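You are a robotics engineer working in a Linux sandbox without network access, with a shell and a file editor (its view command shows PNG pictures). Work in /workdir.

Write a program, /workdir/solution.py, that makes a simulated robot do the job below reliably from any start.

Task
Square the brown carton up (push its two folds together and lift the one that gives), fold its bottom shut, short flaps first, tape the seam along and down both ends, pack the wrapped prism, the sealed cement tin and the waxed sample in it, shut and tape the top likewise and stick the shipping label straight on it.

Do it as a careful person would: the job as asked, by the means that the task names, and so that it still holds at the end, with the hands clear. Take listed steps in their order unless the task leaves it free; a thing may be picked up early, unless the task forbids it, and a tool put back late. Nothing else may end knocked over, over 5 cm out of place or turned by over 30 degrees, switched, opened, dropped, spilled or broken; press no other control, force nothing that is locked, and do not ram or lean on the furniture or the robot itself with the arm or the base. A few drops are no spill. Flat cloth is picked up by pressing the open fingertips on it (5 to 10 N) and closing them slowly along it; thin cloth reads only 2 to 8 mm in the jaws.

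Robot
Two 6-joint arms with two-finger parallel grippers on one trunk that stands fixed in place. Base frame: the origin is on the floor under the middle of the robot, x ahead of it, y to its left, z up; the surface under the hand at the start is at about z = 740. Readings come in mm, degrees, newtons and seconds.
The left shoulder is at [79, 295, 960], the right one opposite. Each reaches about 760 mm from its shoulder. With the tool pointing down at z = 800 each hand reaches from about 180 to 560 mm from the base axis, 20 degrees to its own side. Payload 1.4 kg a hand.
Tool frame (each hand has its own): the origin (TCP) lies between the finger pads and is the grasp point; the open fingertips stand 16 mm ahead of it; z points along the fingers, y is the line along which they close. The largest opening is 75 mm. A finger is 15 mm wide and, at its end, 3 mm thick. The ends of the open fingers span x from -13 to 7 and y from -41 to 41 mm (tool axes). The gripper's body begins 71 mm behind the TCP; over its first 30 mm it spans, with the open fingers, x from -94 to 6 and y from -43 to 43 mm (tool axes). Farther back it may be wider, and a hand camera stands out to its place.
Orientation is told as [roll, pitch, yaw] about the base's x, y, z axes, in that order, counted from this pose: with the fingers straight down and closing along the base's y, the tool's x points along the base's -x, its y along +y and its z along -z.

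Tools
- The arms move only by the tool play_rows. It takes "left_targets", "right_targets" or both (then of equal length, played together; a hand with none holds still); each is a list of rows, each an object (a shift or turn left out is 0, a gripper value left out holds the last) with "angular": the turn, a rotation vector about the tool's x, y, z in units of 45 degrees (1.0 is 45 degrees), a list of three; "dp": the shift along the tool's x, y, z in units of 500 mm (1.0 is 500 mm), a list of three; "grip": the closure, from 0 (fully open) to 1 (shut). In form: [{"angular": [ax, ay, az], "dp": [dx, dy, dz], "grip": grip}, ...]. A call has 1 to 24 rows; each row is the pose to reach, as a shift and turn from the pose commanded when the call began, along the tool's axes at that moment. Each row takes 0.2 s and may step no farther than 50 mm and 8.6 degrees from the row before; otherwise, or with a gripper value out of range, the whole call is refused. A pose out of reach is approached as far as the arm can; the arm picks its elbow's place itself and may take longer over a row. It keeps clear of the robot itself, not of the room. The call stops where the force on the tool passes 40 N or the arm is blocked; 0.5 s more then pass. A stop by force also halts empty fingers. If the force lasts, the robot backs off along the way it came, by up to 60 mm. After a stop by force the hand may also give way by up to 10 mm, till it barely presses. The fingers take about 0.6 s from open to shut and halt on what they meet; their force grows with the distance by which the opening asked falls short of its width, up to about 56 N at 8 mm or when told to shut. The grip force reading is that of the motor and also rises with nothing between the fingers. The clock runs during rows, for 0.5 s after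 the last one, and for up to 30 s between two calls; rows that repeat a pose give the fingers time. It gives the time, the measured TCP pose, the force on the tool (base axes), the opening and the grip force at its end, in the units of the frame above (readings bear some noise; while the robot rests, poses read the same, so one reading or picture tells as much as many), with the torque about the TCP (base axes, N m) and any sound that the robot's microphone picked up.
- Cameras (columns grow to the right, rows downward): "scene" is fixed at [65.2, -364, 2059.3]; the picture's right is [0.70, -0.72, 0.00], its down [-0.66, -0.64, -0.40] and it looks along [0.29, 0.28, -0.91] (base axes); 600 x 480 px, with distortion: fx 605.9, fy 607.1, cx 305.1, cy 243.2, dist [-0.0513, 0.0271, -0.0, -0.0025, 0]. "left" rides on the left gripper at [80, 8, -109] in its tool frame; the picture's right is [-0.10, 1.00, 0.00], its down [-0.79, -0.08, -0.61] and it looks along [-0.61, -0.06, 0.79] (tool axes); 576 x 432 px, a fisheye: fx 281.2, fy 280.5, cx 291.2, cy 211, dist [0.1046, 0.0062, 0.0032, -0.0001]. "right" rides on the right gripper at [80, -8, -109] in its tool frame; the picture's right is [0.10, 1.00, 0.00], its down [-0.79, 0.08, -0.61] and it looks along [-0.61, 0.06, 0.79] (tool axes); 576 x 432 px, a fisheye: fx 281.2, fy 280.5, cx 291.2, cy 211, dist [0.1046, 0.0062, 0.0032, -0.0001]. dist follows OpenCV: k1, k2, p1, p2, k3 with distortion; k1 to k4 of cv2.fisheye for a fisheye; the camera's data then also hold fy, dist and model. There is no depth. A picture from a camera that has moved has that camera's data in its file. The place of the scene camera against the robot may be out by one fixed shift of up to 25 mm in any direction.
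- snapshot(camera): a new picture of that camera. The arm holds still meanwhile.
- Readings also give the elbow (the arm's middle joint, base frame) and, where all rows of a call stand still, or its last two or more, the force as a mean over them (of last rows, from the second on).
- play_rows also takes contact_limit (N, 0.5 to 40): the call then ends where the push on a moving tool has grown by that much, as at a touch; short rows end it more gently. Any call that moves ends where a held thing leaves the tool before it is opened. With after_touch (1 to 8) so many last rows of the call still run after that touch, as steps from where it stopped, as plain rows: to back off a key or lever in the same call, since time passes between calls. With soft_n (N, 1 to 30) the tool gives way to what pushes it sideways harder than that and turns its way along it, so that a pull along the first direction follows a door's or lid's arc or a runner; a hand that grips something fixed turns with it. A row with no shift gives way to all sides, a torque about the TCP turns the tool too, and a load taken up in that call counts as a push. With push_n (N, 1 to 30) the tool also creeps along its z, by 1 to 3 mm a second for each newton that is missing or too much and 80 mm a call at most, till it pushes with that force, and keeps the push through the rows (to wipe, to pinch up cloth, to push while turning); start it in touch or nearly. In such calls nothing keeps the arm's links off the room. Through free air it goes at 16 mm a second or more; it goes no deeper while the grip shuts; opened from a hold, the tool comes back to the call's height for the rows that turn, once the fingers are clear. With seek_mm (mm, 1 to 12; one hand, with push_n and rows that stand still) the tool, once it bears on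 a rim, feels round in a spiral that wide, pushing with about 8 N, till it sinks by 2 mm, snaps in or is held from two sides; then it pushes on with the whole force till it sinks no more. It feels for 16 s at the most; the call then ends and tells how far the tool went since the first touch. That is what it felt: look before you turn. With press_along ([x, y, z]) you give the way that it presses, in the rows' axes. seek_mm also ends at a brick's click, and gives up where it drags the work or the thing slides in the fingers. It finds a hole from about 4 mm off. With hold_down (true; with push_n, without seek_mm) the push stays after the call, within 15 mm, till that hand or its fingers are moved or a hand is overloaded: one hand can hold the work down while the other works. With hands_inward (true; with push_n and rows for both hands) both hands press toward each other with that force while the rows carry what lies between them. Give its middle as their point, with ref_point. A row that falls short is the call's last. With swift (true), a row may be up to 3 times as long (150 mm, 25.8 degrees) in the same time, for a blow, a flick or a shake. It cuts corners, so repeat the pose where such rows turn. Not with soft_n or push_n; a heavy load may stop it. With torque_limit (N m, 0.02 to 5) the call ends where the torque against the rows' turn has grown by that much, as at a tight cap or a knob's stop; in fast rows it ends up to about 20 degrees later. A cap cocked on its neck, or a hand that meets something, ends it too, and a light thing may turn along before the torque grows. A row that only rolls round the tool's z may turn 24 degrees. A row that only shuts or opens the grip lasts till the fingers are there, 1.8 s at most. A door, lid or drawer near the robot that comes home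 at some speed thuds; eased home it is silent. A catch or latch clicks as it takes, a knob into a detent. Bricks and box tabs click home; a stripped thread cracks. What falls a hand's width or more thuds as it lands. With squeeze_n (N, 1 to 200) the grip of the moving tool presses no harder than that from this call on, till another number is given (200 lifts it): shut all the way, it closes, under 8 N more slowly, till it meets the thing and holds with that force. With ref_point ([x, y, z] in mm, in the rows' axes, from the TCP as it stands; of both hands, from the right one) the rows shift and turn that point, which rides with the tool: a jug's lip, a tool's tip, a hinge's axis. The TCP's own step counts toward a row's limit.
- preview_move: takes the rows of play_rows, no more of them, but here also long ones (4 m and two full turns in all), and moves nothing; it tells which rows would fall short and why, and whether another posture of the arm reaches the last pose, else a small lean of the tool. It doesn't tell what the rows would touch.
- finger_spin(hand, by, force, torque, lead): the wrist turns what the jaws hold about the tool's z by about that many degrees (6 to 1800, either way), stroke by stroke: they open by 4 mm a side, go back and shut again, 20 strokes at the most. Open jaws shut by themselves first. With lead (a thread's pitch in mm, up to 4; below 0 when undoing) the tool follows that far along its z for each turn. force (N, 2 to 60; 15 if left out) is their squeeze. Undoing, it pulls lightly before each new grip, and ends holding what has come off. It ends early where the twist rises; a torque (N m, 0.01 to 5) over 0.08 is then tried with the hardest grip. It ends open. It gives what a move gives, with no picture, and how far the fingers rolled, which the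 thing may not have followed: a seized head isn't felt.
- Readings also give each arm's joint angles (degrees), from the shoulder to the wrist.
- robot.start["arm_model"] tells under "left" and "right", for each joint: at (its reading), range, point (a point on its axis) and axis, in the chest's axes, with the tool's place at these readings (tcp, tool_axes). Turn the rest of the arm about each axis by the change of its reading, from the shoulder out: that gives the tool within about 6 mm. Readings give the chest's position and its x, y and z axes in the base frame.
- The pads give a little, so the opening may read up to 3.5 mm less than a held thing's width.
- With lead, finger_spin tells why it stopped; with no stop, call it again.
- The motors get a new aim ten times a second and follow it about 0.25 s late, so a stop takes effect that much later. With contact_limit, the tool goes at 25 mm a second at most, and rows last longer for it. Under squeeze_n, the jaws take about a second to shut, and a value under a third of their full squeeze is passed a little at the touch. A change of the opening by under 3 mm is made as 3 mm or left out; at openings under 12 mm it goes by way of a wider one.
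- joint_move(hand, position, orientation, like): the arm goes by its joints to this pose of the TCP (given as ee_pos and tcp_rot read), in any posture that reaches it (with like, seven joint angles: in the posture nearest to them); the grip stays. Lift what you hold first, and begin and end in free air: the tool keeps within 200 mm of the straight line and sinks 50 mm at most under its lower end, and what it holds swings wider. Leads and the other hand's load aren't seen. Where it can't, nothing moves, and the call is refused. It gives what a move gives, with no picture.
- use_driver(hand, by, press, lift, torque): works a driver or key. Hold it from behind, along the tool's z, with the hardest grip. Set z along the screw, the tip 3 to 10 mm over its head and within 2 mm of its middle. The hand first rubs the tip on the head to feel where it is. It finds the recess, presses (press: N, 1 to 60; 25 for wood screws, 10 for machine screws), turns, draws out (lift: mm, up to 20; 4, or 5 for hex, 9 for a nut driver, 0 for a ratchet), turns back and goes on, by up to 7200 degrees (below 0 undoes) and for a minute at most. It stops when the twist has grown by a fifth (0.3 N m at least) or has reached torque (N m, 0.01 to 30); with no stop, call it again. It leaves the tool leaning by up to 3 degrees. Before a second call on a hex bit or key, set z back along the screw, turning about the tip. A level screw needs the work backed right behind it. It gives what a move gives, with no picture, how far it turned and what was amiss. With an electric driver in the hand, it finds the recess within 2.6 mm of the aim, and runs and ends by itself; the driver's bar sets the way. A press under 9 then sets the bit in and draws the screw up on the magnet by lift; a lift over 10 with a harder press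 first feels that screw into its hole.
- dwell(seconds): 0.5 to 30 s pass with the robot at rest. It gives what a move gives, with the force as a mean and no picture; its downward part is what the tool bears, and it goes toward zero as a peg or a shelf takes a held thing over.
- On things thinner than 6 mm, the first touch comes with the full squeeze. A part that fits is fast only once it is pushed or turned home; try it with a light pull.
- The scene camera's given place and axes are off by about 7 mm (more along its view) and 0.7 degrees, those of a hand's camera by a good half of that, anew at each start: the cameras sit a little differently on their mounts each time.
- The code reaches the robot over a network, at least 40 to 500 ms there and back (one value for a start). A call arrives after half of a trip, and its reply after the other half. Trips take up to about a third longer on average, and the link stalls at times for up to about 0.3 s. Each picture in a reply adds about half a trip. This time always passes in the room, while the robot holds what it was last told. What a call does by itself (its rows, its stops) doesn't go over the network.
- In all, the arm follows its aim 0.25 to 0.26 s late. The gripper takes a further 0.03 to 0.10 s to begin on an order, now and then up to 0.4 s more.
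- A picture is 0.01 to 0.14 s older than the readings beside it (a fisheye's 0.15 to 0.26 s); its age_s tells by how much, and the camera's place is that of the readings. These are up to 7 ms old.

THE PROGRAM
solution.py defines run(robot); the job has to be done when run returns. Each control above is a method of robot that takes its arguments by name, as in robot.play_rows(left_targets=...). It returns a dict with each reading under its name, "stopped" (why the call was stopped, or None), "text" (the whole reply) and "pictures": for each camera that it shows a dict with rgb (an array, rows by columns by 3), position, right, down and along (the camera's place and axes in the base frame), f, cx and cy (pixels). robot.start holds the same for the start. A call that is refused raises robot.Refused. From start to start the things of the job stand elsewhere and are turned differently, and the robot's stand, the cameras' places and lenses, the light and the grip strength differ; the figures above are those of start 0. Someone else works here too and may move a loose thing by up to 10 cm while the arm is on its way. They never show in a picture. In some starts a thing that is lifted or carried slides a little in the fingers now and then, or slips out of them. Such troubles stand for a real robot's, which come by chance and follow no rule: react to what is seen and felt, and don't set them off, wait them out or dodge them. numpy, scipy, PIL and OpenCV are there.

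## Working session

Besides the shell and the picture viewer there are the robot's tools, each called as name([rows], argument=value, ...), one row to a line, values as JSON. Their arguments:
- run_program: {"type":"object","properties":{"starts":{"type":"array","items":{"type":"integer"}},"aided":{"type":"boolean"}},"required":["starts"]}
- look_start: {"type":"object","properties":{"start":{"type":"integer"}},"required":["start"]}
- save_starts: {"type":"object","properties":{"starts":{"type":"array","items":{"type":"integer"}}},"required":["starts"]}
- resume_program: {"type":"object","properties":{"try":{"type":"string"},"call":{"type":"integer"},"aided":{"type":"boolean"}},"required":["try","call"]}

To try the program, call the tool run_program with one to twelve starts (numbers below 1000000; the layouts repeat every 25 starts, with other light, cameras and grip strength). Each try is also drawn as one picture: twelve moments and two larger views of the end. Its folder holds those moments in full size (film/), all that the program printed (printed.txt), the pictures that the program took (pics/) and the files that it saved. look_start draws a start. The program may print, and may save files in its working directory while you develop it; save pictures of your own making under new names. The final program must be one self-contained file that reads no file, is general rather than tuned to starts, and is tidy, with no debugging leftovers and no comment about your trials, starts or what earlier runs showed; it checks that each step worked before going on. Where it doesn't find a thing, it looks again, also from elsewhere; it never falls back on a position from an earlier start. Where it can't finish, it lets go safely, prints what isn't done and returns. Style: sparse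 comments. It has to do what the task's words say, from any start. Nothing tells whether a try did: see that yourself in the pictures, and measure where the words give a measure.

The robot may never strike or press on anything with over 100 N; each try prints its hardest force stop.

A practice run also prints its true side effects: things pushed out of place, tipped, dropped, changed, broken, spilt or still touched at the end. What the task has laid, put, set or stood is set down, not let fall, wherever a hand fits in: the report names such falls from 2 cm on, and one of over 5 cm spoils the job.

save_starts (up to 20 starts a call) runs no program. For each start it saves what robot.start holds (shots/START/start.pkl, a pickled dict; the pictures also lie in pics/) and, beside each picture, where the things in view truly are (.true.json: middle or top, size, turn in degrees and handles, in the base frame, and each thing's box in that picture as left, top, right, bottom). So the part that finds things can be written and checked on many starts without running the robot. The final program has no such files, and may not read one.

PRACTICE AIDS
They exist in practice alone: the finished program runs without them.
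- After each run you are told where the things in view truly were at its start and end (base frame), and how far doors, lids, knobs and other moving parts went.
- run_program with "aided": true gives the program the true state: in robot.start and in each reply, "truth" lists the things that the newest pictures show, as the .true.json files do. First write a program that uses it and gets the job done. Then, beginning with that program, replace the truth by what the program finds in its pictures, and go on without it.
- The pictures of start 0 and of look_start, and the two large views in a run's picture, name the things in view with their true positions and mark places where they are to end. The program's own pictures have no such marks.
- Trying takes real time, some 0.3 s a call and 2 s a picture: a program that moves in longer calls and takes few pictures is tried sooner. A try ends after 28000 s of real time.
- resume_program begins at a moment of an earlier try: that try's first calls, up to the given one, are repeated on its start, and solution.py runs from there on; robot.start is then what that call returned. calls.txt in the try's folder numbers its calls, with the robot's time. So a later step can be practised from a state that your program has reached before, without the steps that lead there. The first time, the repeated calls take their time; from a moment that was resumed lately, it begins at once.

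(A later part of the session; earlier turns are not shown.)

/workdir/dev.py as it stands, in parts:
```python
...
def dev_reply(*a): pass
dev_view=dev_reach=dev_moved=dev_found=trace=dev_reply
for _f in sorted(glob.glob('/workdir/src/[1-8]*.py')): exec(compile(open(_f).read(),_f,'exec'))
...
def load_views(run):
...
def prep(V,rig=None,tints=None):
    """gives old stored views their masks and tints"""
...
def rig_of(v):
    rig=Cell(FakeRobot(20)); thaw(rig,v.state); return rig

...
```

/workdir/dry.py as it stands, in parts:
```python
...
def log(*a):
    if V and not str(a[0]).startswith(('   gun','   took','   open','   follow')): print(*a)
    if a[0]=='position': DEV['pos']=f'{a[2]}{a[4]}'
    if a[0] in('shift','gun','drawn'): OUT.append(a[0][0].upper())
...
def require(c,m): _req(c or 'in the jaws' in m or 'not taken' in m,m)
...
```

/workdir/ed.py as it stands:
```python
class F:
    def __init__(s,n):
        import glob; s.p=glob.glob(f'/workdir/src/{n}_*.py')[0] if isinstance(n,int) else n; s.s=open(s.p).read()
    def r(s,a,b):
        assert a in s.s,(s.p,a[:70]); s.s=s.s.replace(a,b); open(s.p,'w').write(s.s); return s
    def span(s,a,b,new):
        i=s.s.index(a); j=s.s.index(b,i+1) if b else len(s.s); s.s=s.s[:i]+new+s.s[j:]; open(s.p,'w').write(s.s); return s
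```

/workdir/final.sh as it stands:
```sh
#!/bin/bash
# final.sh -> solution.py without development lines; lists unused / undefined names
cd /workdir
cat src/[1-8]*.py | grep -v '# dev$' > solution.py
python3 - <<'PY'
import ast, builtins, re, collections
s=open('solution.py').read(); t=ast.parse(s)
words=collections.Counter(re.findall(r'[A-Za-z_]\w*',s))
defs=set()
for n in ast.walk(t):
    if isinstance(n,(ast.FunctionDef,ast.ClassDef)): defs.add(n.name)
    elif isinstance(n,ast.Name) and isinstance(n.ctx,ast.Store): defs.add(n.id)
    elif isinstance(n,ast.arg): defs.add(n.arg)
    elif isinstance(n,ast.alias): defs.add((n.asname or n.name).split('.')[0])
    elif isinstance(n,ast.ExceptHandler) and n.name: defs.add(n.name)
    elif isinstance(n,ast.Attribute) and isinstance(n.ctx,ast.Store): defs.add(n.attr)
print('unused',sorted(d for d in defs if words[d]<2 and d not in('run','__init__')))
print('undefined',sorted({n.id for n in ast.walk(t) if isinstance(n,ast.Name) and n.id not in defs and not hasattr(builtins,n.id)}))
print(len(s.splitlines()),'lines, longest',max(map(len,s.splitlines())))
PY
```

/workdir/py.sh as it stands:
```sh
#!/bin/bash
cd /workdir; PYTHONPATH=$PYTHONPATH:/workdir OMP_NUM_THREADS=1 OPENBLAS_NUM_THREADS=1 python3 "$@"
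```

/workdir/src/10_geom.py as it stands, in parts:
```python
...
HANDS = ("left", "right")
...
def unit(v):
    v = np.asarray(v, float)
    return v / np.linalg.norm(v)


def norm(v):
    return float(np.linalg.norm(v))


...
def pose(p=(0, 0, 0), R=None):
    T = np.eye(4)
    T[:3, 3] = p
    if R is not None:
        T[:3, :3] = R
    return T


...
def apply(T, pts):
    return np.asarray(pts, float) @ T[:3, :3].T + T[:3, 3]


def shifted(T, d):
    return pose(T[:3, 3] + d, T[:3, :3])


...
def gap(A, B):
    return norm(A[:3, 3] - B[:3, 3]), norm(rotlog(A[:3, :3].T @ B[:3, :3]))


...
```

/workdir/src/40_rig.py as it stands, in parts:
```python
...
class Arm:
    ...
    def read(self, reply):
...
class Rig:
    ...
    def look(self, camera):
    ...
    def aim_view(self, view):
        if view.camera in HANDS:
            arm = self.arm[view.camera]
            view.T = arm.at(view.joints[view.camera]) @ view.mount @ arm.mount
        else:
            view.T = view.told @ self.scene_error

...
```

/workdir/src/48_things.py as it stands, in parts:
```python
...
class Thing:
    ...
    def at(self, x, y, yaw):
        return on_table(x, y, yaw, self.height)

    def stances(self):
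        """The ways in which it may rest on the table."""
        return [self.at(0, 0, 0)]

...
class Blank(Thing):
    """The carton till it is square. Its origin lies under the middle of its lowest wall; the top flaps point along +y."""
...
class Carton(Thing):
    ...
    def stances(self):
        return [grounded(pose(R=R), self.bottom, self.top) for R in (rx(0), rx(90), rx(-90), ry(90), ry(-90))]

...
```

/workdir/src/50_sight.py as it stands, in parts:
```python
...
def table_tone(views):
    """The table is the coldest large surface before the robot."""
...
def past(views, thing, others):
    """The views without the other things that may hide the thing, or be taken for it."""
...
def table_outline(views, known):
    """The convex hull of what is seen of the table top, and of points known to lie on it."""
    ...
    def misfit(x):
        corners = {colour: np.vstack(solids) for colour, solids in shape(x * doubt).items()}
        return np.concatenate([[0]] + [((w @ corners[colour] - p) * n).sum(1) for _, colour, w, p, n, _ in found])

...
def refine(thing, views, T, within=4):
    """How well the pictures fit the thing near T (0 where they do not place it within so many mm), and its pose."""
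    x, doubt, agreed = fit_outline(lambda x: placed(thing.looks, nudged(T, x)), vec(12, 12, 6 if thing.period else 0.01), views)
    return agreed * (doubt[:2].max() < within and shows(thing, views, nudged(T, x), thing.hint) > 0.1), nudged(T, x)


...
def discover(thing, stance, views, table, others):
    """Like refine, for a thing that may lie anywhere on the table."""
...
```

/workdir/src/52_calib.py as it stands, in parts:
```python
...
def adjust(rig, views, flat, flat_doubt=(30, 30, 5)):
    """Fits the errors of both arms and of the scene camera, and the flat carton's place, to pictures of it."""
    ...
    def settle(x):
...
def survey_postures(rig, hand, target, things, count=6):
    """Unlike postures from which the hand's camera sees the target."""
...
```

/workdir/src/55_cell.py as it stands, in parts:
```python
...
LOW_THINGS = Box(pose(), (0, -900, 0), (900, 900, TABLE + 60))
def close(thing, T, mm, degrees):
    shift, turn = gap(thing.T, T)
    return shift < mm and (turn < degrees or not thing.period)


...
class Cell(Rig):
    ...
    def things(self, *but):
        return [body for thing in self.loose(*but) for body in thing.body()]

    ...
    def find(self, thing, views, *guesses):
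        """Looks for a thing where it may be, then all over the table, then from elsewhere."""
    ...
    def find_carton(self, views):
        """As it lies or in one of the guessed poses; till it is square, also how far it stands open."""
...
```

```bash
cd /workdir && cat > exp/cal3.py <<'E'
exec(open('/workdir/dev.py').read())
seen=set()
for r in sorted(os.listdir('/workdir/runs'))[::-1]:
    if int(r.split('_')[0]) not in (122,123,126,127,128,134,136,138,141) or int(r[9:])%25 in seen: continue
    seen.add(int(r[9:])%25)
    V=load_views(r); out=[]
    for dz in (-45,45):
        rig=rig_of(V[15]); v=copy.copy(prep(V[:1],rig,dict(rig.tints))[0]); c=rig.carton; l=rig.leaflet; Tc,Tl=c.T,l.T
        z0=rig_of(V[18]).scene_error[2,3]
        v.told=v.told@pose((0,0,z0-dz)); rig.aim_view(v); table=table_outline([v],[])
        c.T=l.T=None
        sl,l.T=discover(l,l.stances()[0],[v],table,[])
        sc,T=discover(c,c.stances()[0],past([v],c,[l] if l.T is not None else []),table,[l] if l.T is not None else [])
        out.append('L%.2f/%d C%.2f/%d'%(sl,-1 if l.T is None else gap(l.T,Tl)[0],sc,-1 if T is None else norm(apply(T,c.middle)-apply(Tc,c.middle))))
    print(r[9:],*out)
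E
./py.sh exp/cal3.py | paste - -
```

```text
136 L0.47/7 C0.60/1 L0.55/13 C0.60/2	122 L0.52/20 C0.62/8 L0.53/11 C0.57/6
121 L0.53/10 C0.46/12 L0.52/22 C0.62/3	120 L0.51/11 C0.53/9 L0.51/8 C0.54/14
116 L0.49/22 C0.52/19 L0.51/19 C0.66/6	119 L0.49/20 C0.53/5 L0.55/17 C0.48/15
118 L0.49/11 C0.51/5 L0.56/4 C0.51/7	117 L0.57/13 C0.48/3 L0.58/15 C0.48/21
115 L0.78/14 C0.89/3 L0.51/19 C0.91/2	113 L0.49/15 C0.67/4 L0.54/24 C0.46/22
108 L0.73/25 C0.51/5 L0.76/17 C0.54/5	107 L0.48/23 C0.52/10 L0.50/23 C0.65/11
106 L0.49/23 C0.52/4 L0.53/18 C0.49/15	105 L0.54/81 C0.73/3 L0.55/19 C0.77/1
60 L0.51/12 C0.53/8 L0.56/17 C0.54/13	54 L0.52/4 C0.57/5 L0.55/21 C0.65/18
39 L0.53/13 C0.61/2 L0.54/17 C0.72/1	37 L0.70/20 C0.67/11 L0.67/21 C0.60/4
34 L0.54/10 C0.51/3 L0.56/22 C0.67/2	26 L0.68/11 C0.59/8 L0.72/7 C0.55/14
24 L0.52/8 C0.65/4 L0.53/18 C0.93/5	2 L0.55/13 C0.42/16 L0.52/21 C0.51/1
23 L0.54/20 C0.51/6 L0.55/10 C0.50/16	
```

```bash
cd /workdir && cat > /tmp/e.py <<'E'
from ed import F
F(55).r('''    def calibrate(self):
''','''    def range_scene(self, scene):
        """A first measure of the scene camera's error along its view, from the sizes of the leaflet and the flat carton."""
        def fit(ahead):
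            self.scene_error = pose((0, 0, ahead))
            self.aim_view(scene)
            return sum(discover(thing, thing.at(0, 0, 0), [scene], self.table, [])[0] for thing in (self.leaflet, self.carton))

        fit(max(range(-48, 49, 16), key=fit))

    def calibrate(self):
''')
F(55).r('''        self.table = table_outline(views[:1], [])
''','''        self.table, self.carton = table_outline(views[:1], []), Blank()
        self.range_scene(views[0])
''')
F(55).r('''        things, before = self.things() + [LOW_THINGS], self.carton.T
        for h in HANDS:
            for q in survey_postures(self, h, apply(before, self.carton.middle), things):''','''        things = self.things() + [LOW_THINGS]
        for h in HANDS:
            for q in survey_postures(self, h, apply(self.carton.T, self.carton.middle), things):''')
F(55).r('''        self.find(self.carton, [self.look("scene")])
        require(close(self.carton, before, 4, 2), "the carton has been moved")
''','')
F(55).r('''        misfit = adjust(self, views, self.carton)
        log("misfit", round(misfit, 2))  # dev
        require(misfit < 1.5, "the pictures of the carton do not agree")
''','''        adjust(self, views, self.carton)
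        log("agree", round(refine(self.carton, views, self.carton.T)[0], 2), self.scene_error[:3, 3])  # dev
        require(refine(self.carton, views, self.carton.T)[0] > 0.85 - 0.03 * self.setbacks, "the pictures of the carton do not agree")
        score, T = refine(self.carton, [self.look("scene")], self.carton.T, 99)
        require(score > 0.6 and close(self.carton, T, 4, 2), "the carton has been moved")
''')
F(52).r('''    return float(np.median(np.abs(misfit(x))))
''','''    settle(x)
''')
E
PYTHONPATH=. python3 /tmp/e.py; grep -n "adjust(" src/*.py dry.py exp/lib.py exp/drypatch.py; cat > exp/cal4.py <<'E'
exec(open('/workdir/dev.py').read())
seen=set(); rng=np.random.default_rng(int(sys.argv[1]))
for r in sorted(os.listdir('/workdir/runs'))[::-1]:
    if int(r.split('_')[0]) not in (122,123,126,127,128,134,136,138,141) or int(r[9:])%25 in seen: continue
    seen.add(int(r[9:])%25); out=[]
    for k in range(3):
        V=load_views(r); ref=rig_of(V[18]).carton.T
        rig=rig_of(V[15]); vs=V[:15]; d=unit(rng.normal(size=3))*38
        vs[0].told=shifted(vs[0].told,d); rig.aim_view(vs[0]); del vs[0].clear
        prep(vs,rig,dict(rig.tints)); rig.peek=lambda *a: []
        rig.table=table_outline(vs[:1],[]); rig.carton=Blank(); rig.leaflet.T=None
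        t=time.time(); rig.range_scene(vs[0]); t=time.time()-t; z=rig.scene_error[2,3]; S=[]
        globals()['dev_found']=lambda rig,thing,score,T,*a: S.append(score)
        try: rig.find(rig.leaflet,vs[:1]); rig.find_carton(vs[:1])
        except Trouble as e: out.append(str(e)); continue
        vs[0].tints.update({h: table_tone([v for v in vs if v.camera == h]) for h in HANDS})
        adjust(rig,vs,rig.carton)
        out.append('%d/%d dz%d a%d e%d|'%(100*S[0],100*S[1],z-rig.scene_error[2,3],100*refine(rig.carton,vs,rig.carton.T)[0],gap(ref,rig.carton.T)[0]))
    print(r[9:],*out,'%.0fs'%t,flush=True)
E
./py.sh exp/cal4.py 1
```

```text
src/52_calib.py:31:def adjust(rig, views, flat, flat_doubt=(30, 30, 5)):
src/55_cell.py:187:        adjust(self, views, self.carton)
136 98/95 dz3 a96 e2| 98/97 dz-3 a97 e1| 97/95 dz9 a97 e1| 15s
122 96/97 dz10 a97 e0| 97/97 dz2 a97 e1| 97/98 dz10 a97 e1| 15s
121 97/93 dz0 a96 e1| 96/96 dz7 a96 e1| 97/94 dz3 a96 e1| 16s
120 96/96 dz9 a97 e1| 96/95 dz4 a97 e1| 96/95 dz11 a97 e1| 16s
116 97/96 dz0 a98 e1| 97/97 dz-7 a98 e1| 97/97 dz-7 a98 e2| 17s
119 97/97 dz0 a97 e0| 97/97 dz9 a97 e1| 95/97 dz-7 a97 e1| 16s
118 91/97 dz29 a97 e1| 91/96 dz24 a97 e1| 91/97 dz-6 a97 e0| 16s
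117 96/96 dz-6 a96 e1| 96/96 dz5 a96 e0| 96/96 dz20 a96 e1| 16s
115 98/96 dz-5 a90 e1| 98/96 dz-12 a91 e0| 97/96 dz27 a91 e0| 14s
Still running in the background as job /tmp/bash_jobs.1000/b1dcfd7c04c6 (pid 25785).
```

```bash
cd /workdir; cat src/72_pack.py
```

```text
FLOOR = -LID + 2 * CARD + 0.5


@functools.lru_cache(maxsize=None)
def stowages(hand, item, tin_end):
    """Ways (cost, tilt, hand's pose, item's pose) to set the prism by the far wall, the tin at one end and the sample beside it."""
    tool, dice, found = hand_balls(hand, item.width + 5), np.random.default_rng(0), []
    near = [Box(pose(side * (HALF - CARD + 200)), (-200, -200, -200), (200, 200, RIM)) for side in SIDES]
    near += [Box(pose(), (-110, 28, -60), (110, 75, FLOOR + 40)), Box(pose(), (tin_end * 35, -75, -60), (tin_end * 110, 75, FLOOR + 40))][:item.slot]
    side, leans = (-1, [-9, -4, 3]) if item.slot else (1, [20])
    for tilt, lean, end in itertools.product(item.tilts, leans, (1, -1)):
        def cost(v):
            x, y, yaw = v
            T = pose((end * x, side * y, FLOOR + item.width / 2 * abs(sind(lean)) + 20 * cosd(lean)), rz(yaw) @ rx(side * lean) @ rz(90 - 90 * end))
            P, rest = T @ item.grasp(tilt), pose((end * x, side * (y + lean / 3), FLOOR + 20), rz(yaw))
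            tight = min(room(moved(P, tool), near), room(moved(T, item.balls), near) - 2, tin_end * end * x - 52 if item.slot == 1 else 99)
            return max(0, 10 - tight) ** 2 / 3, tilt, P, rest

        x = np.interp(tilt, (-35, -20, 0, 15, 25), (-60, -38, -6, 18, 45))
        found.append(search(dice, cost, (x, 18 + lean, 0), (8, 4, 6), 150) if item.slot else search(dice, cost, (x, 41, 0), (6, 0, 2), 20))
    return [way for way in found if way[0] < 25]


def way_in(B, P):
    """The hand's poses from above the carton down to P."""
    entry = shifted(P, vec(0, -0.8 * apply(P, (0, 0, -45))[1], 0))
    return [B @ T for T in (shifted(entry, UP * 195), shifted(entry, UP * 75), shifted(P, UP * 50), P)]


def stow_for(rig, hand, item, B, things, picks):
    """The best way into the carton; picks gives the cost of taking the item at each tilt."""
    arm, near, options = rig.arm[hand], flap_plates(B, 1), []
    for cost, tilt, P, rest in stowages(hand, item, rig.tin_end):
        tight = room(arm_balls(hand, ik(hand, B @ P)[0]), near)
        options.append((cost + picks.get(tilt, 0) + max(0, 12 - tight) ** 2 / 4, way_in(B, P), (tilt, P, rest)))
    return choose(rig, hand, [option for option in options if option[0] < 200], things, item.width)


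def packing_cost(rig, B, things):
    hand, around, waiting = rig.packer, things + rig.carton.body(B), [item for item in rig.items if not item.packed]
    return total_of(lambda: sum(stow_for(rig, hand, item, B, things, {})[0] for item in waiting),
                    lambda: sum(min(8, hold_for(rig, hand, item, item.grasps(item.tilts, [0]), item.T, things=around)[0]) for item in waiting))


def pack_for(rig, item, T, spare=()):
    """The best way for an item from the pose T into the carton, if need be once those to spare have been moved."""
    def plan(hand):
        picks = {tilt: hold_for(rig, hand, item, item.grasps([tilt], [0]), T, things=rig.things(item, *spare)) for tilt in item.tilts}
        cost, way = stow_for(rig, hand, item, rig.carton.T, rig.things(rig.carton, item), {tilt: pick[0] for tilt, pick in picks.items()})
        return cost, way and (hand, picks[way[0]][1], *way[1:])

    return cheapest(map(plan, HANDS))


def lay_ready(rig, item):
    """Where an item cannot be taken in a way that fits into the carton, lays it where it can."""
    loosen(rig, item)
    here, others = pack_for(rig, item, item.T)[0], [other for other in rig.items if other is not item]
    if here > 40:
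        there, goal = item_place(rig, item, lambda T: pack_for(rig, item, T, others)[0], others)
        log("   ready", item.name, round(min(here, 999)), goal is not None and where(goal), round(min(there, 999)))  # dev
        if there + 10 < here:
            make_room(rig, [rig.carton.T], Balls(moved(goal, item.balls + (0, 0, 0, 30))), but=item)
            if there + 10 < pack_for(rig, item, item.T)[0]:
                shift_item(rig, item, goal)


def lower_in(rig, hand, way, aside):
    """Lowers what the hand holds, further aside each time that it is held up. Gives how far short it ends."""
    arm = rig.arm[hand]
    for mm in (3, 8, 12):
        rig.go(hand, shifted(way[2], aside * mm), mm=12)
        rig.trim(hand, tries=1)
        rig.go(hand, shifted(way[3], aside * mm), mm=7, rest=2)
        trace(rig, f"down {ints((arm.now - arm.goal)[:3, 3])}")  # dev
        if (arm.now - arm.goal)[2, 3] < 9:
            break
    return (arm.now - arm.goal)[2, 3]


def pack(rig, slot):
    carton, item = rig.carton, rig.items[slot]
    if item.packed:
        return
    if carton.T[2, 2] < 0.9 or pack_for(rig, item, item.T)[0] > 40:
        position(rig, packing_cost, [PACKING_PLACE[rig.packer]], carrying, 50)
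    lay_ready(rig, item)
    cost, way = pack_for(rig, item, item.T)
    if not way:
        rig.packer = rig.other(rig.packer).hand
    require(way, f"no way to pack the {item.name}")
    hand, grasp, P, rest = way
    log("pack", item.name, hand, round(cost), ints(rest[:2, 3]))  # dev
    arm, way = rig.arm[hand], way_in(carton.T, P)
    take(rig, hand, item, grasp)
    item.tries += 1
    rig.go(hand, from_above(arm.goal)[0], mm=12)
    rig.travel(hand, way[0], rig.things(), speed=0.7)
    rig.watch()
    rig.trim(hand)
    rig.go(hand, way[1], mm=15)
    short = lower_in(rig, hand, way, -carton.T[:3, 1] * (slot > 0))
    require(short < (48 if slot and item.tries > 3 else 16), f"the {item.name} does not go down into the carton")
    arm.hold(None)
    item.loose = True
    rig.go(hand, shifted(arm.goal, UP * max(0, short - 6)), rest=0)
    rig.grip(hand, min(75, arm.opening + 10))
    out = arm.goal @ pose((0, 0, -25))
    rig.go(hand, out, way[1] @ pose((0, 0, -25)), shifted(way[0] @ pose((0, 0, -25)), -UP * 20), mm=12)
    rig.look_inside(item, [rig.look(hand)])
    dev_found(rig, item, 1, carton.T @ rest, "in")  # dev
    require(item.packed, f"the {item.name} is not in the carton")
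    rig.review()
```

```bash
sleep 200; tail -n +10 /tmp/bash_jobs.1000/b1dcfd7c04c6/stdout; cat /tmp/bash_jobs.1000/b1dcfd7c04c6/stderr
```

```text
117 96/96 dz-6 a96 e1| 96/96 dz5 a96 e0| 96/96 dz20 a96 e1| 16s
115 98/96 dz-5 a90 e1| 98/96 dz-12 a91 e0| 97/96 dz27 a91 e0| 14s
113 97/97 dz6 a97 e1| 97/98 dz20 a97 e1| 97/98 dz19 a97 e1| 15s
108 97/98 dz-3 a96 e2| 97/98 dz-13 a96 e0| 96/98 dz-8 a96 e0| 15s
107 96/97 dz-5 a98 e1| 97/97 dz-7 a98 e0| 97/97 dz-12 a98 e0| 17s
106 96/98 dz1 a97 e1| 96/98 dz1 a97 e0| 97/95 dz1 a97 e0| 15s
105 97/88 dz3 a96 e1| 98/92 dz0 a96 e1| 98/95 dz2 a97 e1| 15s
60 98/92 dz-1 a93 e1| 98/90 dz1 a94 e1| 97/97 dz-7 a94 e1| 19s
54 97/95 dz-38 a98 e2| 97/94 dz-35 a97 e2| 95/92 dz25 a97 e2| 14s
39 96/97 dz5 a95 e1| 97/96 dz-6 a95 e0| 96/96 dz1 a95 e1| 17s
37 97/96 dz3 a95 e0| 97/95 dz-4 a95 e1| 96/89 dz3 a94 e1| 17s
34 97/96 dz6 a95 e1| 97/87 dz7 a94 e1| 96/97 dz-17 a95 e1| 13s
26 78/68 dz33 a90 e1| 77/72 dz-27 a91 e2| 78/86 dz36 a91 e1| 16s
24 96/95 dz4 a91 e0| 98/87 dz26 a91 e1| 96/97 dz-5 a92 e0| 17s
2 97/96 dz-2 a97 e0| 97/96 dz-5 a97 e1| 97/97 dz-6 a97 e1| 15s
```

```bash
cd /workdir && kill -- -$(cat /tmp/bash_jobs.1000/b1dcfd7c04c6/pid) 2>/dev/null; ./final.sh; cp solution.py final_candidate_5.py
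```

```text
unused []
undefined []
2955 lines, longest 152
```

run_program(starts=[134,139,140,141,142,143])

```text
start 134: the program ran to its end; ended at 1224 s after 566 calls; force stops 0; side effects: none; picture: runs/146_start134/film.png
truly, at the start (base frame, mm): brown carton middle [468.0, -155.0, 742.0], turned -92.0 degrees; wrapped prism middle [342.0, 135.0, 760.0], turned 89.0 degrees; brown carton inside top [423.0, -154.0, 818.0], turned -92.0 degrees; sealed cement tin middle [474.0, 85.0, 760.0], turned 41.0 degrees; waxed sample middle [475.0, 201.0, 760.0], turned -66.0 degrees; shipping label middle [575.0, 66.0, 815.0], turned -92.0 degrees; brown carton left bottom flap middle [384.0, -118.0, 748.0], turned to 0.0 degrees (shut 90.0, open 0.0); brown carton front bottom flap middle [379.0, -153.0, 742.0], turned to 0.0 degrees (shut 90.0, open 0.0); label feeder middle [601.0, 66.0, 777.0], turned -92.0 degrees; brown carton left wall middle [469.0, -120.0, 748.0], turned to 2.0 degrees (shut 90.0, open 0.0); brown carton back bottom flap middle [375.0, -303.0, 751.0], turned to 0.0 degrees (shut 90.0, open 0.0); brown carton back wall middle [463.0, -305.0, 751.0], turned to 178.0 degrees (shut 90.0, open 0.0); brown carton left top flap middle [554.0, -123.0, 748.0], turned to 0.0 degrees (shut 90.0, open 0.0); brown carton front top flap middle [557.0, -158.0, 742.0], turned to 0.0 degrees (shut 90.0, open 0.0); brown carton back top flap middle [552.0, -308.0, 751.0], turned to 0.0 degrees (shut 90.0, open 0.0)
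truly, at the end (base frame, mm): brown carton middle [412.0, -300.0, 792.0], turned 114.0 degrees; shipping label middle [461.0, -275.0, 845.0], turned -155.0 degrees; brown carton front top flap middle [447.0, -284.0, 843.0], turned to 90.3 degrees (shut 90.0, open 0.0); brown carton left top flap middle [513.0, -335.0, 839.0], turned to 90.0 degrees (shut 90.0, open 0.0); brown carton left wall middle [528.0, -370.0, 792.0], turned to 89.9 degrees (shut 90.0, open 0.0); brown carton right top flap middle [452.0, -201.0, 839.0], turned to 90.0 degrees (shut 90.0, open 0.0); red tape gun middle [466.0, -549.0, 769.0], turned 10.0 degrees; brown carton back top flap middle [517.0, -252.0, 843.0], turned to 90.2 degrees (shut 90.0, open 0.0); brown carton right wall middle [436.0, -166.0, 792.0], turned to 89.9 degrees (shut 90.0, open 0.0); brown carton back wall middle [552.0, -236.0, 792.0], turned to 90.1 degrees (shut 90.0, open 0.0)
truly, parts that move: brown carton left bottom flap turns from 90 (shut) to 0 (open) degrees: 0 at the start, 0 to 138.4 on the way, 89.7 at the end; brown carton front bottom flap turns from 90 (shut) to 0 (open) degrees: 0 at the start, -0.2 to 90.3 on the way, 90 at the end; brown carton left wall turns from 90 (shut) to 0 (open) degrees: 2 at the start, 2 to 135 on the way, 89.9 at the end; brown carton back bottom flap turns from 90 (shut) to 0 (open) degrees: 0 at the start, -1.7 to 90.3 on the way, 90 at the end; brown carton back wall turns from 90 (shut) to 0 (open) degrees: 178 at the start, 45 to 178 on the way, 90.1 at the end; brown carton left top flap turns from 90 (shut) to 0 (open) degrees: 0 at the start, -1.6 to 125.1 on the way, 90 at the end; brown carton front top flap turns from 90 (shut) to 0 (open) degrees: 0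 at the start, -1.6 to 90.3 on the way, 90.3 at the end; brown carton back top flap turns from 90 (shut) to 0 (open) degrees: 0 at the start, -0.6 to 90.3 on the way, 90.2 at the end
setback: the wrapped prism is not where it was
done

start 139: the program ran to its end; ended at 1278 s after 568 calls; force stops 0; side effects: none; picture: runs/146_start139/film.png
truly, at the start (base frame, mm): brown carton middle [511.0, -196.0, 742.0], turned -129.0 degrees; wrapped prism middle [375.0, 96.0, 760.0], turned -91.0 degrees; brown carton inside top [477.0, -168.0, 818.0], turned -129.0 degrees; sealed cement tin middle [493.0, 70.0, 760.0], turned -174.0 degrees; waxed sample middle [643.0, 181.0, 760.0], turned -56.0 degrees; shipping label middle [659.0, 37.0, 815.0], turned -115.0 degrees; brown carton back bottom flap middle [348.0, -257.0, 751.0], turned to 0.0 degrees (shut 90.0, open 0.0); brown carton right bottom flap middle [330.0, -287.0, 744.0], turned to -0.0 degrees (shut 90.0, open 0.0); brown carton front bottom flap middle [442.0, -140.0, 742.0], turned to 0.0 degrees (shut 90.0, open 0.0); brown carton back wall middle [418.0, -313.0, 751.0], turned to 178.0 degrees (shut 90.0, open 0.0); brown carton left bottom flap middle [467.0, -115.0, 748.0], turned to 0.0 degrees (shut 90.0, open 0.0); brown carton left wall middle [533.0, -168.0, 748.0], turned to 2.0 degrees (shut 90.0, open 0.0); brown carton back top flap middle [487.0, -368.0, 751.0], turned to 0.0 degrees (shut 90.0, open 0.0); brown carton front top flap middle [581.0, -251.0, 742.0], turned to 0.0 degrees (shut 90.0, open 0.0); brown carton left top flap middle [600.0, -221.0, 748.0], turned to 0.0 degrees (shut 90.0, open 0.0)
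truly, at the end (base frame, mm): brown carton middle [448.0, -260.0, 792.0], turned 119.0 degrees; shipping label middle [490.0, -236.0, 845.0], turned -153.0 degrees; brown carton front top flap middle [481.0, -242.0, 843.0], turned to 90.2 degrees (shut 90.0, open 0.0); red tape gun middle [484.0, -554.0, 769.0], turned 12.0 degrees; brown carton left top flap middle [551.0, -288.0, 839.0], turned to 89.9 degrees (shut 90.0, open 0.0); brown carton left wall middle [569.0, -322.0, 792.0], turned to 89.8 degrees (shut 90.0, open 0.0); brown carton right top flap middle [480.0, -159.0, 839.0], turned to 89.9 degrees (shut 90.0, open 0.0); brown carton back top flap middle [549.0, -205.0, 843.0], turned to 90.2 degrees (shut 90.0, open 0.0); brown carton right wall middle [462.0, -125.0, 792.0], turned to 89.8 degrees (shut 90.0, open 0.0); brown carton back wall middle [583.0, -187.0, 792.0], turned to 90.2 degrees (shut 90.0, open 0.0)
truly, parts that move: brown carton back bottom flap turns from 90 (shut) to 0 (open) degrees: 0 at the start, -1.8 to 90.3 on the way, 90 at the end; brown carton right bottom flap turns from 90 (shut) to 0 (open) degrees: -0 at the start, -0 to 135.1 on the way, 89.7 at the end; brown carton front bottom flap turns from 90 (shut) to 0 (open) degrees: 0 at the start, -0.4 to 90.3 on the way, 90 at the end; brown carton back wall turns from 90 (shut) to 0 (open) degrees: 178 at the start, 45 to 178 on the way, 90.2 at the end; brown carton left bottom flap turns from 90 (shut) to 0 (open) degrees: 0 at the start, 0 to 135.7 on the way, 89.7 at the end; brown carton left wall turns from 90 (shut) to 0 (open) degrees: 2 at the start, 2 to 135 on the way, 89.8 at the end; brown carton back top flap turns from 90 (shut) to 0 (open) degrees: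 0 at the start, -0.1 to 90.3 on the way, 90.2 at the end; brown carton front top flap turns from 90 (shut) to 0 (open) degrees: 0 at the start, -1.7 to 90.3 on the way, 90.2 at the end
done

start 140: the program ran to its end; ended at 1506 s after 594 calls; force stops 0; side effects: none; picture: runs/146_start140/film.png
truly, at the start (base frame, mm): brown carton middle [432.0, -194.0, 742.0], turned -75.0 degrees; wrapped prism middle [331.0, 197.0, 760.0], turned 120.0 degrees; brown carton inside top [389.0, -206.0, 818.0], turned -75.0 degrees; sealed cement tin middle [382.0, 8.0, 760.0], turned 112.0 degrees; waxed sample middle [512.0, 106.0, 760.0], turned -141.0 degrees; shipping label middle [601.0, 127.0, 815.0], turned -90.0 degrees; brown carton left bottom flap middle [341.0, -182.0, 748.0], turned to 0.0 degrees (shut 90.0, open 0.0); brown carton front bottom flap middle [346.0, -217.0, 742.0], turned to 0.0 degrees (shut 90.0, open 0.0); brown carton left wall middle [422.0, -160.0, 748.0], turned to 2.0 degrees (shut 90.0, open 0.0); brown carton left top flap middle [504.0, -138.0, 748.0], turned to 0.0 degrees (shut 90.0, open 0.0); brown carton front top flap middle [517.0, -171.0, 742.0], turned to 0.0 degrees (shut 90.0, open 0.0); brown carton back bottom flap middle [385.0, -362.0, 751.0], turned to 0.0 degrees (shut 90.0, open 0.0); brown carton back wall middle [471.0, -339.0, 751.0], turned to 178.0 degrees (shut 90.0, open 0.0); brown carton back top flap middle [557.0, -315.0, 751.0], turned to 0.0 degrees (shut 90.0, open 0.0)
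truly, at the end (base frame, mm): brown carton middle [420.0, -252.0, 792.0], turned 109.0 degrees; shipping label middle [518.0, -218.0, 845.0], turned -161.0 degrees; brown carton front top flap middle [456.0, -239.0, 843.0], turned to 90.2 degrees (shut 90.0, open 0.0); brown carton left top flap middle [516.0, -296.0, 839.0], turned to 90.0 degrees (shut 90.0, open 0.0); brown carton left wall middle [529.0, -332.0, 792.0], turned to 89.7 degrees (shut 90.0, open 0.0); red tape gun middle [567.0, -494.0, 769.0], turned 12.0 degrees; brown carton back top flap middle [529.0, -214.0, 843.0], turned to 90.3 degrees (shut 90.0, open 0.0); brown carton right top flap middle [469.0, -157.0, 839.0], turned to 90.0 degrees (shut 90.0, open 0.0)
truly, parts that move: brown carton left bottom flap turns from 90 (shut) to 0 (open) degrees: 0 at the start, -0.1 to 134.1 on the way, 89.7 at the end; brown carton front bottom flap turns from 90 (shut) to 0 (open) degrees: 0 at the start, -0.2 to 90.3 on the way, 90 at the end; brown carton left wall turns from 90 (shut) to 0 (open) degrees: 2 at the start, 2 to 135 on the way, 89.7 at the end; brown carton left top flap turns from 90 (shut) to 0 (open) degrees: 0 at the start, -1.5 to 121.3 on the way, 90 at the end; brown carton front top flap turns from 90 (shut) to 0 (open) degrees: 0 at the start, -1.6 to 90.3 on the way, 90.2 at the end; brown carton back bottom flap turns from 90 (shut) to 0 (open) degrees: 0 at the start, -1.2 to 90.3 on the way, 90 at the end; brown carton back wall turns from 90 (shut) to 0 (open) degrees: 178 at the start, 45 to 178 on the way, 90.3 at the end; brown carton back top flap turns from 90 (shut) to 0 (open) degrees: 0 at the start, 0 to 90.3 on the way, 90.3 at the end
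done

start 141: the program ran to its end; ended at 1182 s after 533 calls; force stops 0; side effects: none; picture: runs/146_start141/film.png
truly, at the start (base frame, mm): wrapped prism middle [291.0, 268.0, 760.0], turned -63.0 degrees; brown carton inside top [469.0, 28.0, 818.0], turned -66.0 degrees; sealed cement tin middle [433.0, 257.0, 760.0], turned 73.0 degrees; waxed sample middle [429.0, 397.0, 760.0], turned -48.0 degrees; shipping label middle [530.0, 303.0, 815.0], turned -76.0 degrees; brown carton left bottom flap middle [418.0, 43.0, 748.0], turned to 0.0 degrees (shut 90.0, open 0.0); brown carton front bottom flap middle [429.0, 10.0, 742.0], turned to 0.0 degrees (shut 90.0, open 0.0); brown carton left wall middle [495.0, 79.0, 748.0], turned to 2.0 degrees (shut 90.0, open 0.0); brown carton back bottom flap middle [491.0, -127.0, 751.0], turned to 0.0 degrees (shut 90.0, open 0.0); brown carton left top flap middle [572.0, 114.0, 748.0], turned to 0.0 degrees (shut 90.0, open 0.0); brown carton back wall middle [572.0, -90.0, 751.0], turned to 178.0 degrees (shut 90.0, open 0.0); brown carton front top flap middle [590.0, 83.0, 742.0], turned to 0.0 degrees (shut 90.0, open 0.0); label feeder middle [555.0, 310.0, 777.0], turned -76.0 degrees; brown carton back top flap middle [652.0, -53.0, 751.0], turned to 0.0 degrees (shut 90.0, open 0.0)
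truly, at the end (base frame, mm): brown carton middle [396.0, -114.0, 792.0], turned 112.0 degrees; shipping label middle [445.0, -92.0, 845.0], turned -158.0 degrees; label feeder middle [555.0, 310.0, 777.0], turned -76.0 degrees; brown carton left top flap middle [494.0, -154.0, 839.0], turned to 90.0 degrees (shut 90.0, open 0.0); brown carton left wall middle [508.0, -190.0, 792.0], turned to 89.8 degrees (shut 90.0, open 0.0); brown carton front top flap middle [431.0, -100.0, 843.0], turned to 90.3 degrees (shut 90.0, open 0.0); red tape gun middle [602.0, -335.0, 769.0], turned 35.0 degrees; brown carton back top flap middle [503.0, -71.0, 843.0], turned to 90.2 degrees (shut 90.0, open 0.0); brown carton right wall middle [426.0, 18.0, 792.0], turned to 89.8 degrees (shut 90.0, open 0.0)
truly, parts that move: brown carton left bottom flap turns from 90 (shut) to 0 (open) degrees: 0 at the start, -0.2 to 136.4 on the way, 89.7 at the end; brown carton front bottom flap turns from 90 (shut) to 0 (open) degrees: 0 at the start, -0.2 to 90.3 on the way, 90 at the end; brown carton left wall turns from 90 (shut) to 0 (open) degrees: 2 at the start, 2 to 135 on the way, 89.8 at the end; brown carton back bottom flap turns from 90 (shut) to 0 (open) degrees: 0 at the start, -1.2 to 90.3 on the way, 90 at the end; brown carton left top flap turns from 90 (shut) to 0 (open) degrees: 0 at the start, -0.5 to 124.3 on the way, 90 at the end; brown carton back wall turns from 90 (shut) to 0 (open) degrees: 178 at the start, 45 to 178 on the way, 90.2 at the end; brown carton front top flap turns from 90 (shut) to 0 (open) degrees: 0 at the start, -1.5 to 90.3 on the way, 90.3 at the end; brown carton back top flap turns from 90 (shut) to 0 (open) degrees: 0 at the start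, -0.4 to 90.3 on the way, 90.2 at the end
done

start 142: the program ran to its end; ended at 824 s after 311 calls; force stops 0; side effects: none; picture: runs/146_start142/film.png
truly, at the start (base frame, mm): wrapped prism middle [342.0, 297.0, 760.0], turned -92.0 degrees; brown carton inside top [418.0, 16.0, 818.0], turned -86.0 degrees; sealed cement tin middle [452.0, 189.0, 760.0], turned -76.0 degrees; waxed sample middle [432.0, 328.0, 760.0], turned 29.0 degrees; shipping label middle [562.0, 278.0, 815.0], turned -74.0 degrees; brown carton front bottom flap middle [374.0, 14.0, 742.0], turned to 0.0 degrees (shut 90.0, open 0.0); brown carton left bottom flap middle [375.0, 49.0, 748.0], turned to 0.0 degrees (shut 90.0, open 0.0); brown carton back bottom flap middle [383.0, -136.0, 751.0], turned to 0.0 degrees (shut 90.0, open 0.0); brown carton right bottom flap middle [389.0, -171.0, 744.0], turned to -0.0 degrees (shut 90.0, open 0.0); brown carton left wall middle [460.0, 54.0, 748.0], turned to 2.0 degrees (shut 90.0, open 0.0); brown carton back wall middle [472.0, -130.0, 751.0], turned to 178.0 degrees (shut 90.0, open 0.0); brown carton right wall middle [474.0, -166.0, 744.0], turned to 2.0 degrees (shut 90.0, open 0.0); brown carton left top flap middle [545.0, 59.0, 748.0], turned to 0.0 degrees (shut 90.0, open 0.0); label feeder middle [587.0, 285.0, 777.0], turned -74.0 degrees; brown carton front top flap middle [551.0, 25.0, 742.0], turned to 0.0 degrees (shut 90.0, open 0.0); brown carton back top flap middle [560.0, -125.0, 751.0], turned to 0.0 degrees (shut 90.0, open 0.0)
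truly, at the end (base frame, mm): brown carton middle [420.0, -213.0, 866.0], turned -31.0 degrees; wrapped prism middle [342.0, 297.0, 760.0], turned -92.0 degrees; sealed cement tin middle [452.0, 189.0, 760.0], turned -76.0 degrees; waxed sample middle [432.0, 328.0, 760.0], turned 29.0 degrees; shipping label middle [562.0, 278.0, 815.0], turned -74.0 degrees; label feeder middle [587.0, 285.0, 777.0], turned -74.0 degrees; brown carton front bottom flap middle [436.0, -187.0, 940.0], turned to 53.2 degrees (shut 90.0, open 0.0); red tape gun middle [514.0, -395.0, 769.0], turned 65.0 degrees; brown carton front top flap middle [421.0, -212.0, 778.0], turned to 0.9 degrees (shut 90.0, open 0.0)
truly, parts that move: brown carton front bottom flap turns from 90 (shut) to 0 (open) degrees: 0 at the start, 0 to 90.3 on the way, 53.2 at the end; brown carton left bottom flap turns from 90 (shut) to 0 (open) degrees: 0 at the start, -0.4 to 138.5 on the way, 88 at the end; brown carton back bottom flap turns from 90 (shut) to 0 (open) degrees: 0 at the start, -1.4 to 89.6 on the way, 52.7 at the end; brown carton right bottom flap turns from 90 (shut) to 0 (open) degrees: -0 at the start, -0.2 to 141 on the way, 87.9 at the end; brown carton left wall turns from 90 (shut) to 0 (open) degrees: 2 at the start, 2 to 135 on the way, 88.9 at the end; brown carton back wall turns from 90 (shut) to 0 (open) degrees: 178 at the start, 45 to 178 on the way, 91.1 at the end; brown carton right wall turns from 90 (shut) to 0 (open) degrees: 2 at the start, 2 to 135 on the way, 88.9 at the end; brown carton left top flap turns from 90 (shut) to 0 (open) degrees: 0 at the start, 0 to 2.6 on the way, 1.3 at the end
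setback: the tape gun has slipped in the fingers
setback: the carton is out of reach
setback: the carton is not where it was
setback: the carton is out of reach
setback: the carton is out of reach
setback: the carton is not where it was
setback: the carton is not where it was
setback: the carton is out of reach
setback: the carton is out of reach
not done: taping the bottom, turning the carton over, packing the prism, packing the tin, packing the sample, folding the short top flaps, folding the long top flaps, taping the top, sticking the label on, putting the tape gun back, taking the hands clear

start 143: the program ran to its end; ended at 1366 s after 590 calls; force stops 0; side effects: none; picture: runs/146_start143/film.png
truly, at the start (base frame, mm): brown carton middle [442.0, -252.0, 742.0], turned -96.0 degrees; wrapped prism middle [349.0, 59.0, 760.0], turned -122.0 degrees; brown carton inside top [398.0, -247.0, 818.0], turned -96.0 degrees; sealed cement tin middle [477.0, -81.0, 760.0], turned -83.0 degrees; waxed sample middle [506.0, 91.0, 760.0], turned -95.0 degrees; shipping label middle [611.0, -69.0, 815.0], turned -101.0 degrees; brown carton left bottom flap middle [362.0, -208.0, 748.0], turned to 0.0 degrees (shut 90.0, open 0.0); brown carton front bottom flap middle [354.0, -242.0, 742.0], turned to 0.0 degrees (shut 90.0, open 0.0); brown carton left wall middle [446.0, -217.0, 748.0], turned to 2.0 degrees (shut 90.0, open 0.0); brown carton back bottom flap middle [338.0, -391.0, 751.0], turned to 0.0 degrees (shut 90.0, open 0.0); brown carton back wall middle [426.0, -401.0, 751.0], turned to 178.0 degrees (shut 90.0, open 0.0); brown carton left top flap middle [530.0, -226.0, 748.0], turned to 0.0 degrees (shut 90.0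, open 0.0); brown carton front top flap middle [531.0, -261.0, 742.0], turned to 0.0 degrees (shut 90.0, open 0.0); brown carton back top flap middle [515.0, -410.0, 751.0], turned to 0.0 degrees (shut 90.0, open 0.0); carton leaflet middle [690.0, -410.0, 873.0], turned -109.0 degrees; label feeder middle [636.0, -73.0, 777.0], turned -101.0 degrees
truly, at the end (base frame, mm): brown carton middle [398.0, -310.0, 792.0], turned 108.0 degrees; shipping label middle [447.0, -294.0, 845.0], turned -161.0 degrees; brown carton front top flap middle [434.0, -298.0, 843.0], turned to 90.3 degrees (shut 90.0, open 0.0); brown carton left top flap middle [494.0, -355.0, 839.0], turned to 90.0 degrees (shut 90.0, open 0.0); red tape gun middle [435.0, -668.0, 769.0], turned -20.0 degrees; brown carton left wall middle [506.0, -391.0, 792.0], turned to 89.8 degrees (shut 90.0, open 0.0); brown carton right top flap middle [448.0, -215.0, 839.0], turned to 90.0 degrees (shut 90.0, open 0.0); brown carton back top flap middle [507.0, -273.0, 843.0], turned to 90.2 degrees (shut 90.0, open 0.0)
truly, parts that move: brown carton left bottom flap turns from 90 (shut) to 0 (open) degrees: 0 at the start, 0 to 135.7 on the way, 89.7 at the end; brown carton front bottom flap turns from 90 (shut) to 0 (open) degrees: 0 at the start, 0 to 90.3 on the way, 90 at the end; brown carton left wall turns from 90 (shut) to 0 (open) degrees: 2 at the start, 2 to 135 on the way, 89.8 at the end; brown carton back bottom flap turns from 90 (shut) to 0 (open) degrees: 0 at the start, -2.9 to 90.3 on the way, 90 at the end; brown carton back wall turns from 90 (shut) to 0 (open) degrees: 178 at the start, 45 to 178 on the way, 90.2 at the end; brown carton left top flap turns from 90 (shut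) to 0 (open) degrees: 0 at the start, -1.4 to 126 on the way, 90 at the end; brown carton front top flap turns from 90 (shut) to 0 (open) degrees: 0 at the start, -1.5 to 90.3 on the way, 90.3 at the end; brown carton back top flap turns from 90 (shut) to 0 (open) degrees: 0 at the start, -0.1 to 90.3 on the way, 90.2 at the end
setback: the sealed cement tin is not in the jaws
done
```

```bash
cd /workdir; ls runs/146_start142/pics | grep png | tail -75 | tr '\n' ' ' | sed 's/.png//g; s/_scene/s/g; s/_left/l/g; s/_right/r/g'; echo; sed -n '/^def pinch(/,/^def standing_up/p' src/57_move.py; sed -n '/^def carrying/,/^def /p' src/57_move.py | head -0
```

```text
089s 090l 091r 094s 095l 096r 118s 119l 120r 124s 125l 133s 134l 135r 138s 148s 165s 166l 167r 169s 170l 177s 178l 179r 181s 182r 186s 187l 201s 202l 203r 206s 207l 220s 221l 222r 224s 225r 232s 233r 236s 237r 245s 246l 260r 273s 274l 275r 280s 281l 282r 284s 285r 291s 292l 293r 297s 298l 299r 303s 304l 305r 307s 308r 314s 315l 316r 318s 319r 325s 326l 327r 331s 332l 333r 
def pinch(B, side, along, slant, flip, angle=0.0, back=0.0, radius=63):
    """Pose of a hand that pinches an upper flap so far along its edge; at a slant of 90 it comes from that end."""
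    F, edge = flap_frame(B, 1, SIDES[side], min(angle, 76)), flap_frame(B, 1, SIDES[side], angle)
    R = edge[:3, :3] @ axes((0, -sind(slant), -cosd(slant)), y=(flip, 0, 0))
    return place(apply(F, (0, along, radius)), R, (-3, 0, back))


def take_flap(rig, hand, *poses):
    """Brings the open jaws round a flap at the first pose and shuts them at the last."""
    arm = rig.arm[hand]
    rig.travel(hand, poses[0] @ pose((0, 0, -45)), rig.things(), opening=38 if len(poses) == 1 else 50)
    rig.watch(hand)
    rig.trim(hand, within=5)
    rig.go(hand, *poses, mm=10)
    if len(poses) > 1: trace(rig, "raised"); rig.look(hand)  # dev
    rig.grip(hand, 0)
    require(1.2 < arm.opening < 6, "the flap is not in the jaws")
    arm.hold(rig.carton)


def leave_flap(rig, hand):
    arm = rig.arm[hand]
    arm.hold(None)
    rig.run({hand: [arm.goal @ pose((0, 0, -back)) for back in (0, 0, 0, 10, 25, 45)]}, {hand: 32})


def sliding(B, goal, at, weight):
    """The wrench, about the point `at`, that makes a carton of this weight slide from B to the goal."""
    feet = apply(B, [(x, y, 0) for x in (-70, 70) for y in (-45, 45)])
    ways = apply(goal @ inv(B), feet) - feet
    forces = ways / (np.linalg.norm(ways, axis=1)[:, None] + 1e-6) * 0.45 * weight / 4
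    return np.r_[forces.sum(0), 0, 0, np.cross(feet - at, forces)[:, 2].sum() / 1000]


def pinches(carton, side, track):
    """Options for holding a flap along the carton's track."""
    rest = [[carton_body(T, carton.bottom, HEIGHT / 2)] + [p for k, p in enumerate(flap_plates(T, 1, carton.upper, 30)) if k != side] for T in track]
    for along, slant, flip in itertools.product((-50, 0, 50) if side > 1 else (0,), range(-60, 61, 15), (1, -1)):
        grasp = pinch(pose(), side, along, slant, flip, carton.upper[side])
        if room(moved(grasp, PALM), [flap_plates(pose(), 1, carton.upper)[side]]) < 8:
            continue
        poses = [(T @ grasp, near) for T, near in zip(track, rest)]
        yield abs(slant) / 15 + abs(along) / 30 + 6 * (side < 2), poses + [(poses[-1][0] @ pose((0, 0, -45)), rest[-1])], grasp


def carrying(rig, goal, things):
    """Slides the carton by an upper flap."""
    carton, start = rig.carton, rig.carton.T
    if start[2, 2] < 0.9 < goal[2, 2]:
        return standing_up(rig, carton, start, goal, things)

    def move():
        take_flap(rig, hand, start @ grasp)
        way = [start] + between(start, goal, 8, 3)
        forces = [sliding(a, b, (a @ grasp)[:3, 3], carton.weight) for a, b in zip(way, way[1:])]
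        rig.run({hand: [T @ grasp for T in way + [goal] * 2]}, push={hand: [forces[0] / 2, *forces, forces[-1], np.zeros(6)]}, rest=2)
        leave_flap(rig, hand)

    options = [(cost, [poses[0][0] @ pose((0, 0, -45))] + poses, grasp) for side in range(2 * (carton.upper != OPEN), 4)
               for cost, poses, grasp in pinches(carton, side, [blend(start, goal, t) for t in (0, 0.33, 0.67, 1)])]
    cost, grasp, hand = min((choose(rig, h, options, things, 36) + (h,) for h in HANDS), key=lambda plan: plan[0])
    return cost, None if grasp is None else move


def standing_up(rig, carton, start, goal, things):
```

```bash
cd /workdir && python3 - <<'E'
from PIL import Image
R='/workdir/runs/146_start142/pics/'
F=['220_scene','273_scene','284_scene','285_right','291_scene','331_scene']
ims=[Image.open(R+f+'.png').convert('RGB').resize((450,360)) for f in F]
M=Image.new('RGB',(1350,720))
for k,i in enumerate(ims): M.paste(i.point(lambda x:255*(x/255)**.8),((k%3)*450,(k//3)*360))
M.save('/workdir/v/a.png')
E
sed -n '/^def taping_cost/,/^def /p' src/70_tape.py; sed -n '/^def fold_long/,/^def /p' src/65_fold.py;  sed -n '/^def pin_flaps/,/^def /p' src/65_fold.py src/70_tape.py
```

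```text
def taping_cost(rig, B, things):
    """That takes in what follows: steadying the light carton and turning it over, or labelling the full one."""
    things = rig.things(rig.carton, rig.gun, *rig.items)
    cost, grasp = stroke_for(rig, B, things)
    bottom = [lambda: steadying(rig, Stroke(rig, B, grasp), things)[0] / 2, lambda: tipping_cost(rig, B, things) / 2]
    slid = B @ pose((SLIDE + 8, 0, 0))
    top = [lambda: max(0, 10 - room(moved(slid, wire(rig.carton.boxes)), things)), lambda: min(30, label_cost(rig, slid, things) / 3)]
    return total_of(lambda: cost, lambda: pin_for(rig, B, things)[0], *(bottom if rig.carton.lower == OPEN else top))


def gun_mover(rig, goal):
def fold_long(rig):
    """Folds the long flaps half in; meanwhile the right hand keeps the short ones out of their way."""
    carton = rig.carton
    if 0 < carton.upper[2] < 20:
        fold_short(rig)
    position(rig, closing_cost, taping_place(carton), carrying, 30)
    if carton.upper[2] < 40:
        span = span_for(rig, carton.T, rig.things(carton))[1]
        require(span, "the short flaps cannot be held down")
        rig.travel("right", span(-95), rig.things(), opening=75)
        rig.watch("right")
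        rig.go("right", span(-25), mm=15)
        rig.trim("right")
        rig.go("right", span(30), mm=6)
        crease(rig, 2)
        rig.go("right", span(-95), mm=15)
        rig.review()
    if carton.upper[3] < 40:
        crease(rig, 3)
    standing = [side for side in upstanding(rig) if side > 1]
    carton.fold(tuple(angle * (side not in standing) for side, angle in enumerate(carton.upper)))
    require(not standing, "a long flap has not stayed in")


def closing_cost(rig, B, things):
def pin_flaps(rig, pin):
    """The left hand presses both long flaps shut, a finger on each."""
    def force(angle):
        return -UP * 840 * np.clip((angle - 40) / 32, 0, 1) * sind(angle) ** 2 / (HALF[1] - CARD / 2 - pin_reach(angle))

    first = rig.carton.upper[2] - 5
    rig.travel("left", pin(first, 25), rig.things(), opening=2 * pin_reach(first))
    rig.watch("left")
    rig.trim("left")
    rig.go("left", pin(first), mm=8)
    angles = [*np.linspace(40, 90, 14), 90, 90]
    rig.follow({"left": [pin(max(a, first)) for a in angles]}, {"left": [force(a) for a in angles[:-1]] + [force(90) - UP * 4]}, 4, 2,
               [2 * pin_reach(max(a, first)) for a in angles])
    _, aside, above = (rig.arm["left"].now - pin(90))[:3, 3] @ rig.carton.T[:3, :3]
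    trace(rig, f"pin {aside:.0f} {above:.0f}")  # dev
    require(abs(aside) < 9 and -25 < above < 4, "the long flaps are not pressed shut")


ROLLER, ROLLER_RADIUS = vec(236, -35, 0), 12.0
END, FIRST, CUT, SLIDE = HALF[0] + ROLLER_RADIUS, -56.0, -57.0, 44.0
GUN_TILTS = (0, 8, 15, 22)
STATIONS = [(-END - 30, FIRST, 92), (-END, FIRST, 92), (-END, 12, 92), (-55, 12, 85), (15, 12, 63), (85, 12, 42),
            (END, 10, 36), (END, CUT, 36), (END, CUT, 60), (END + 25, CUT, 60)]


def on_top(x):
```

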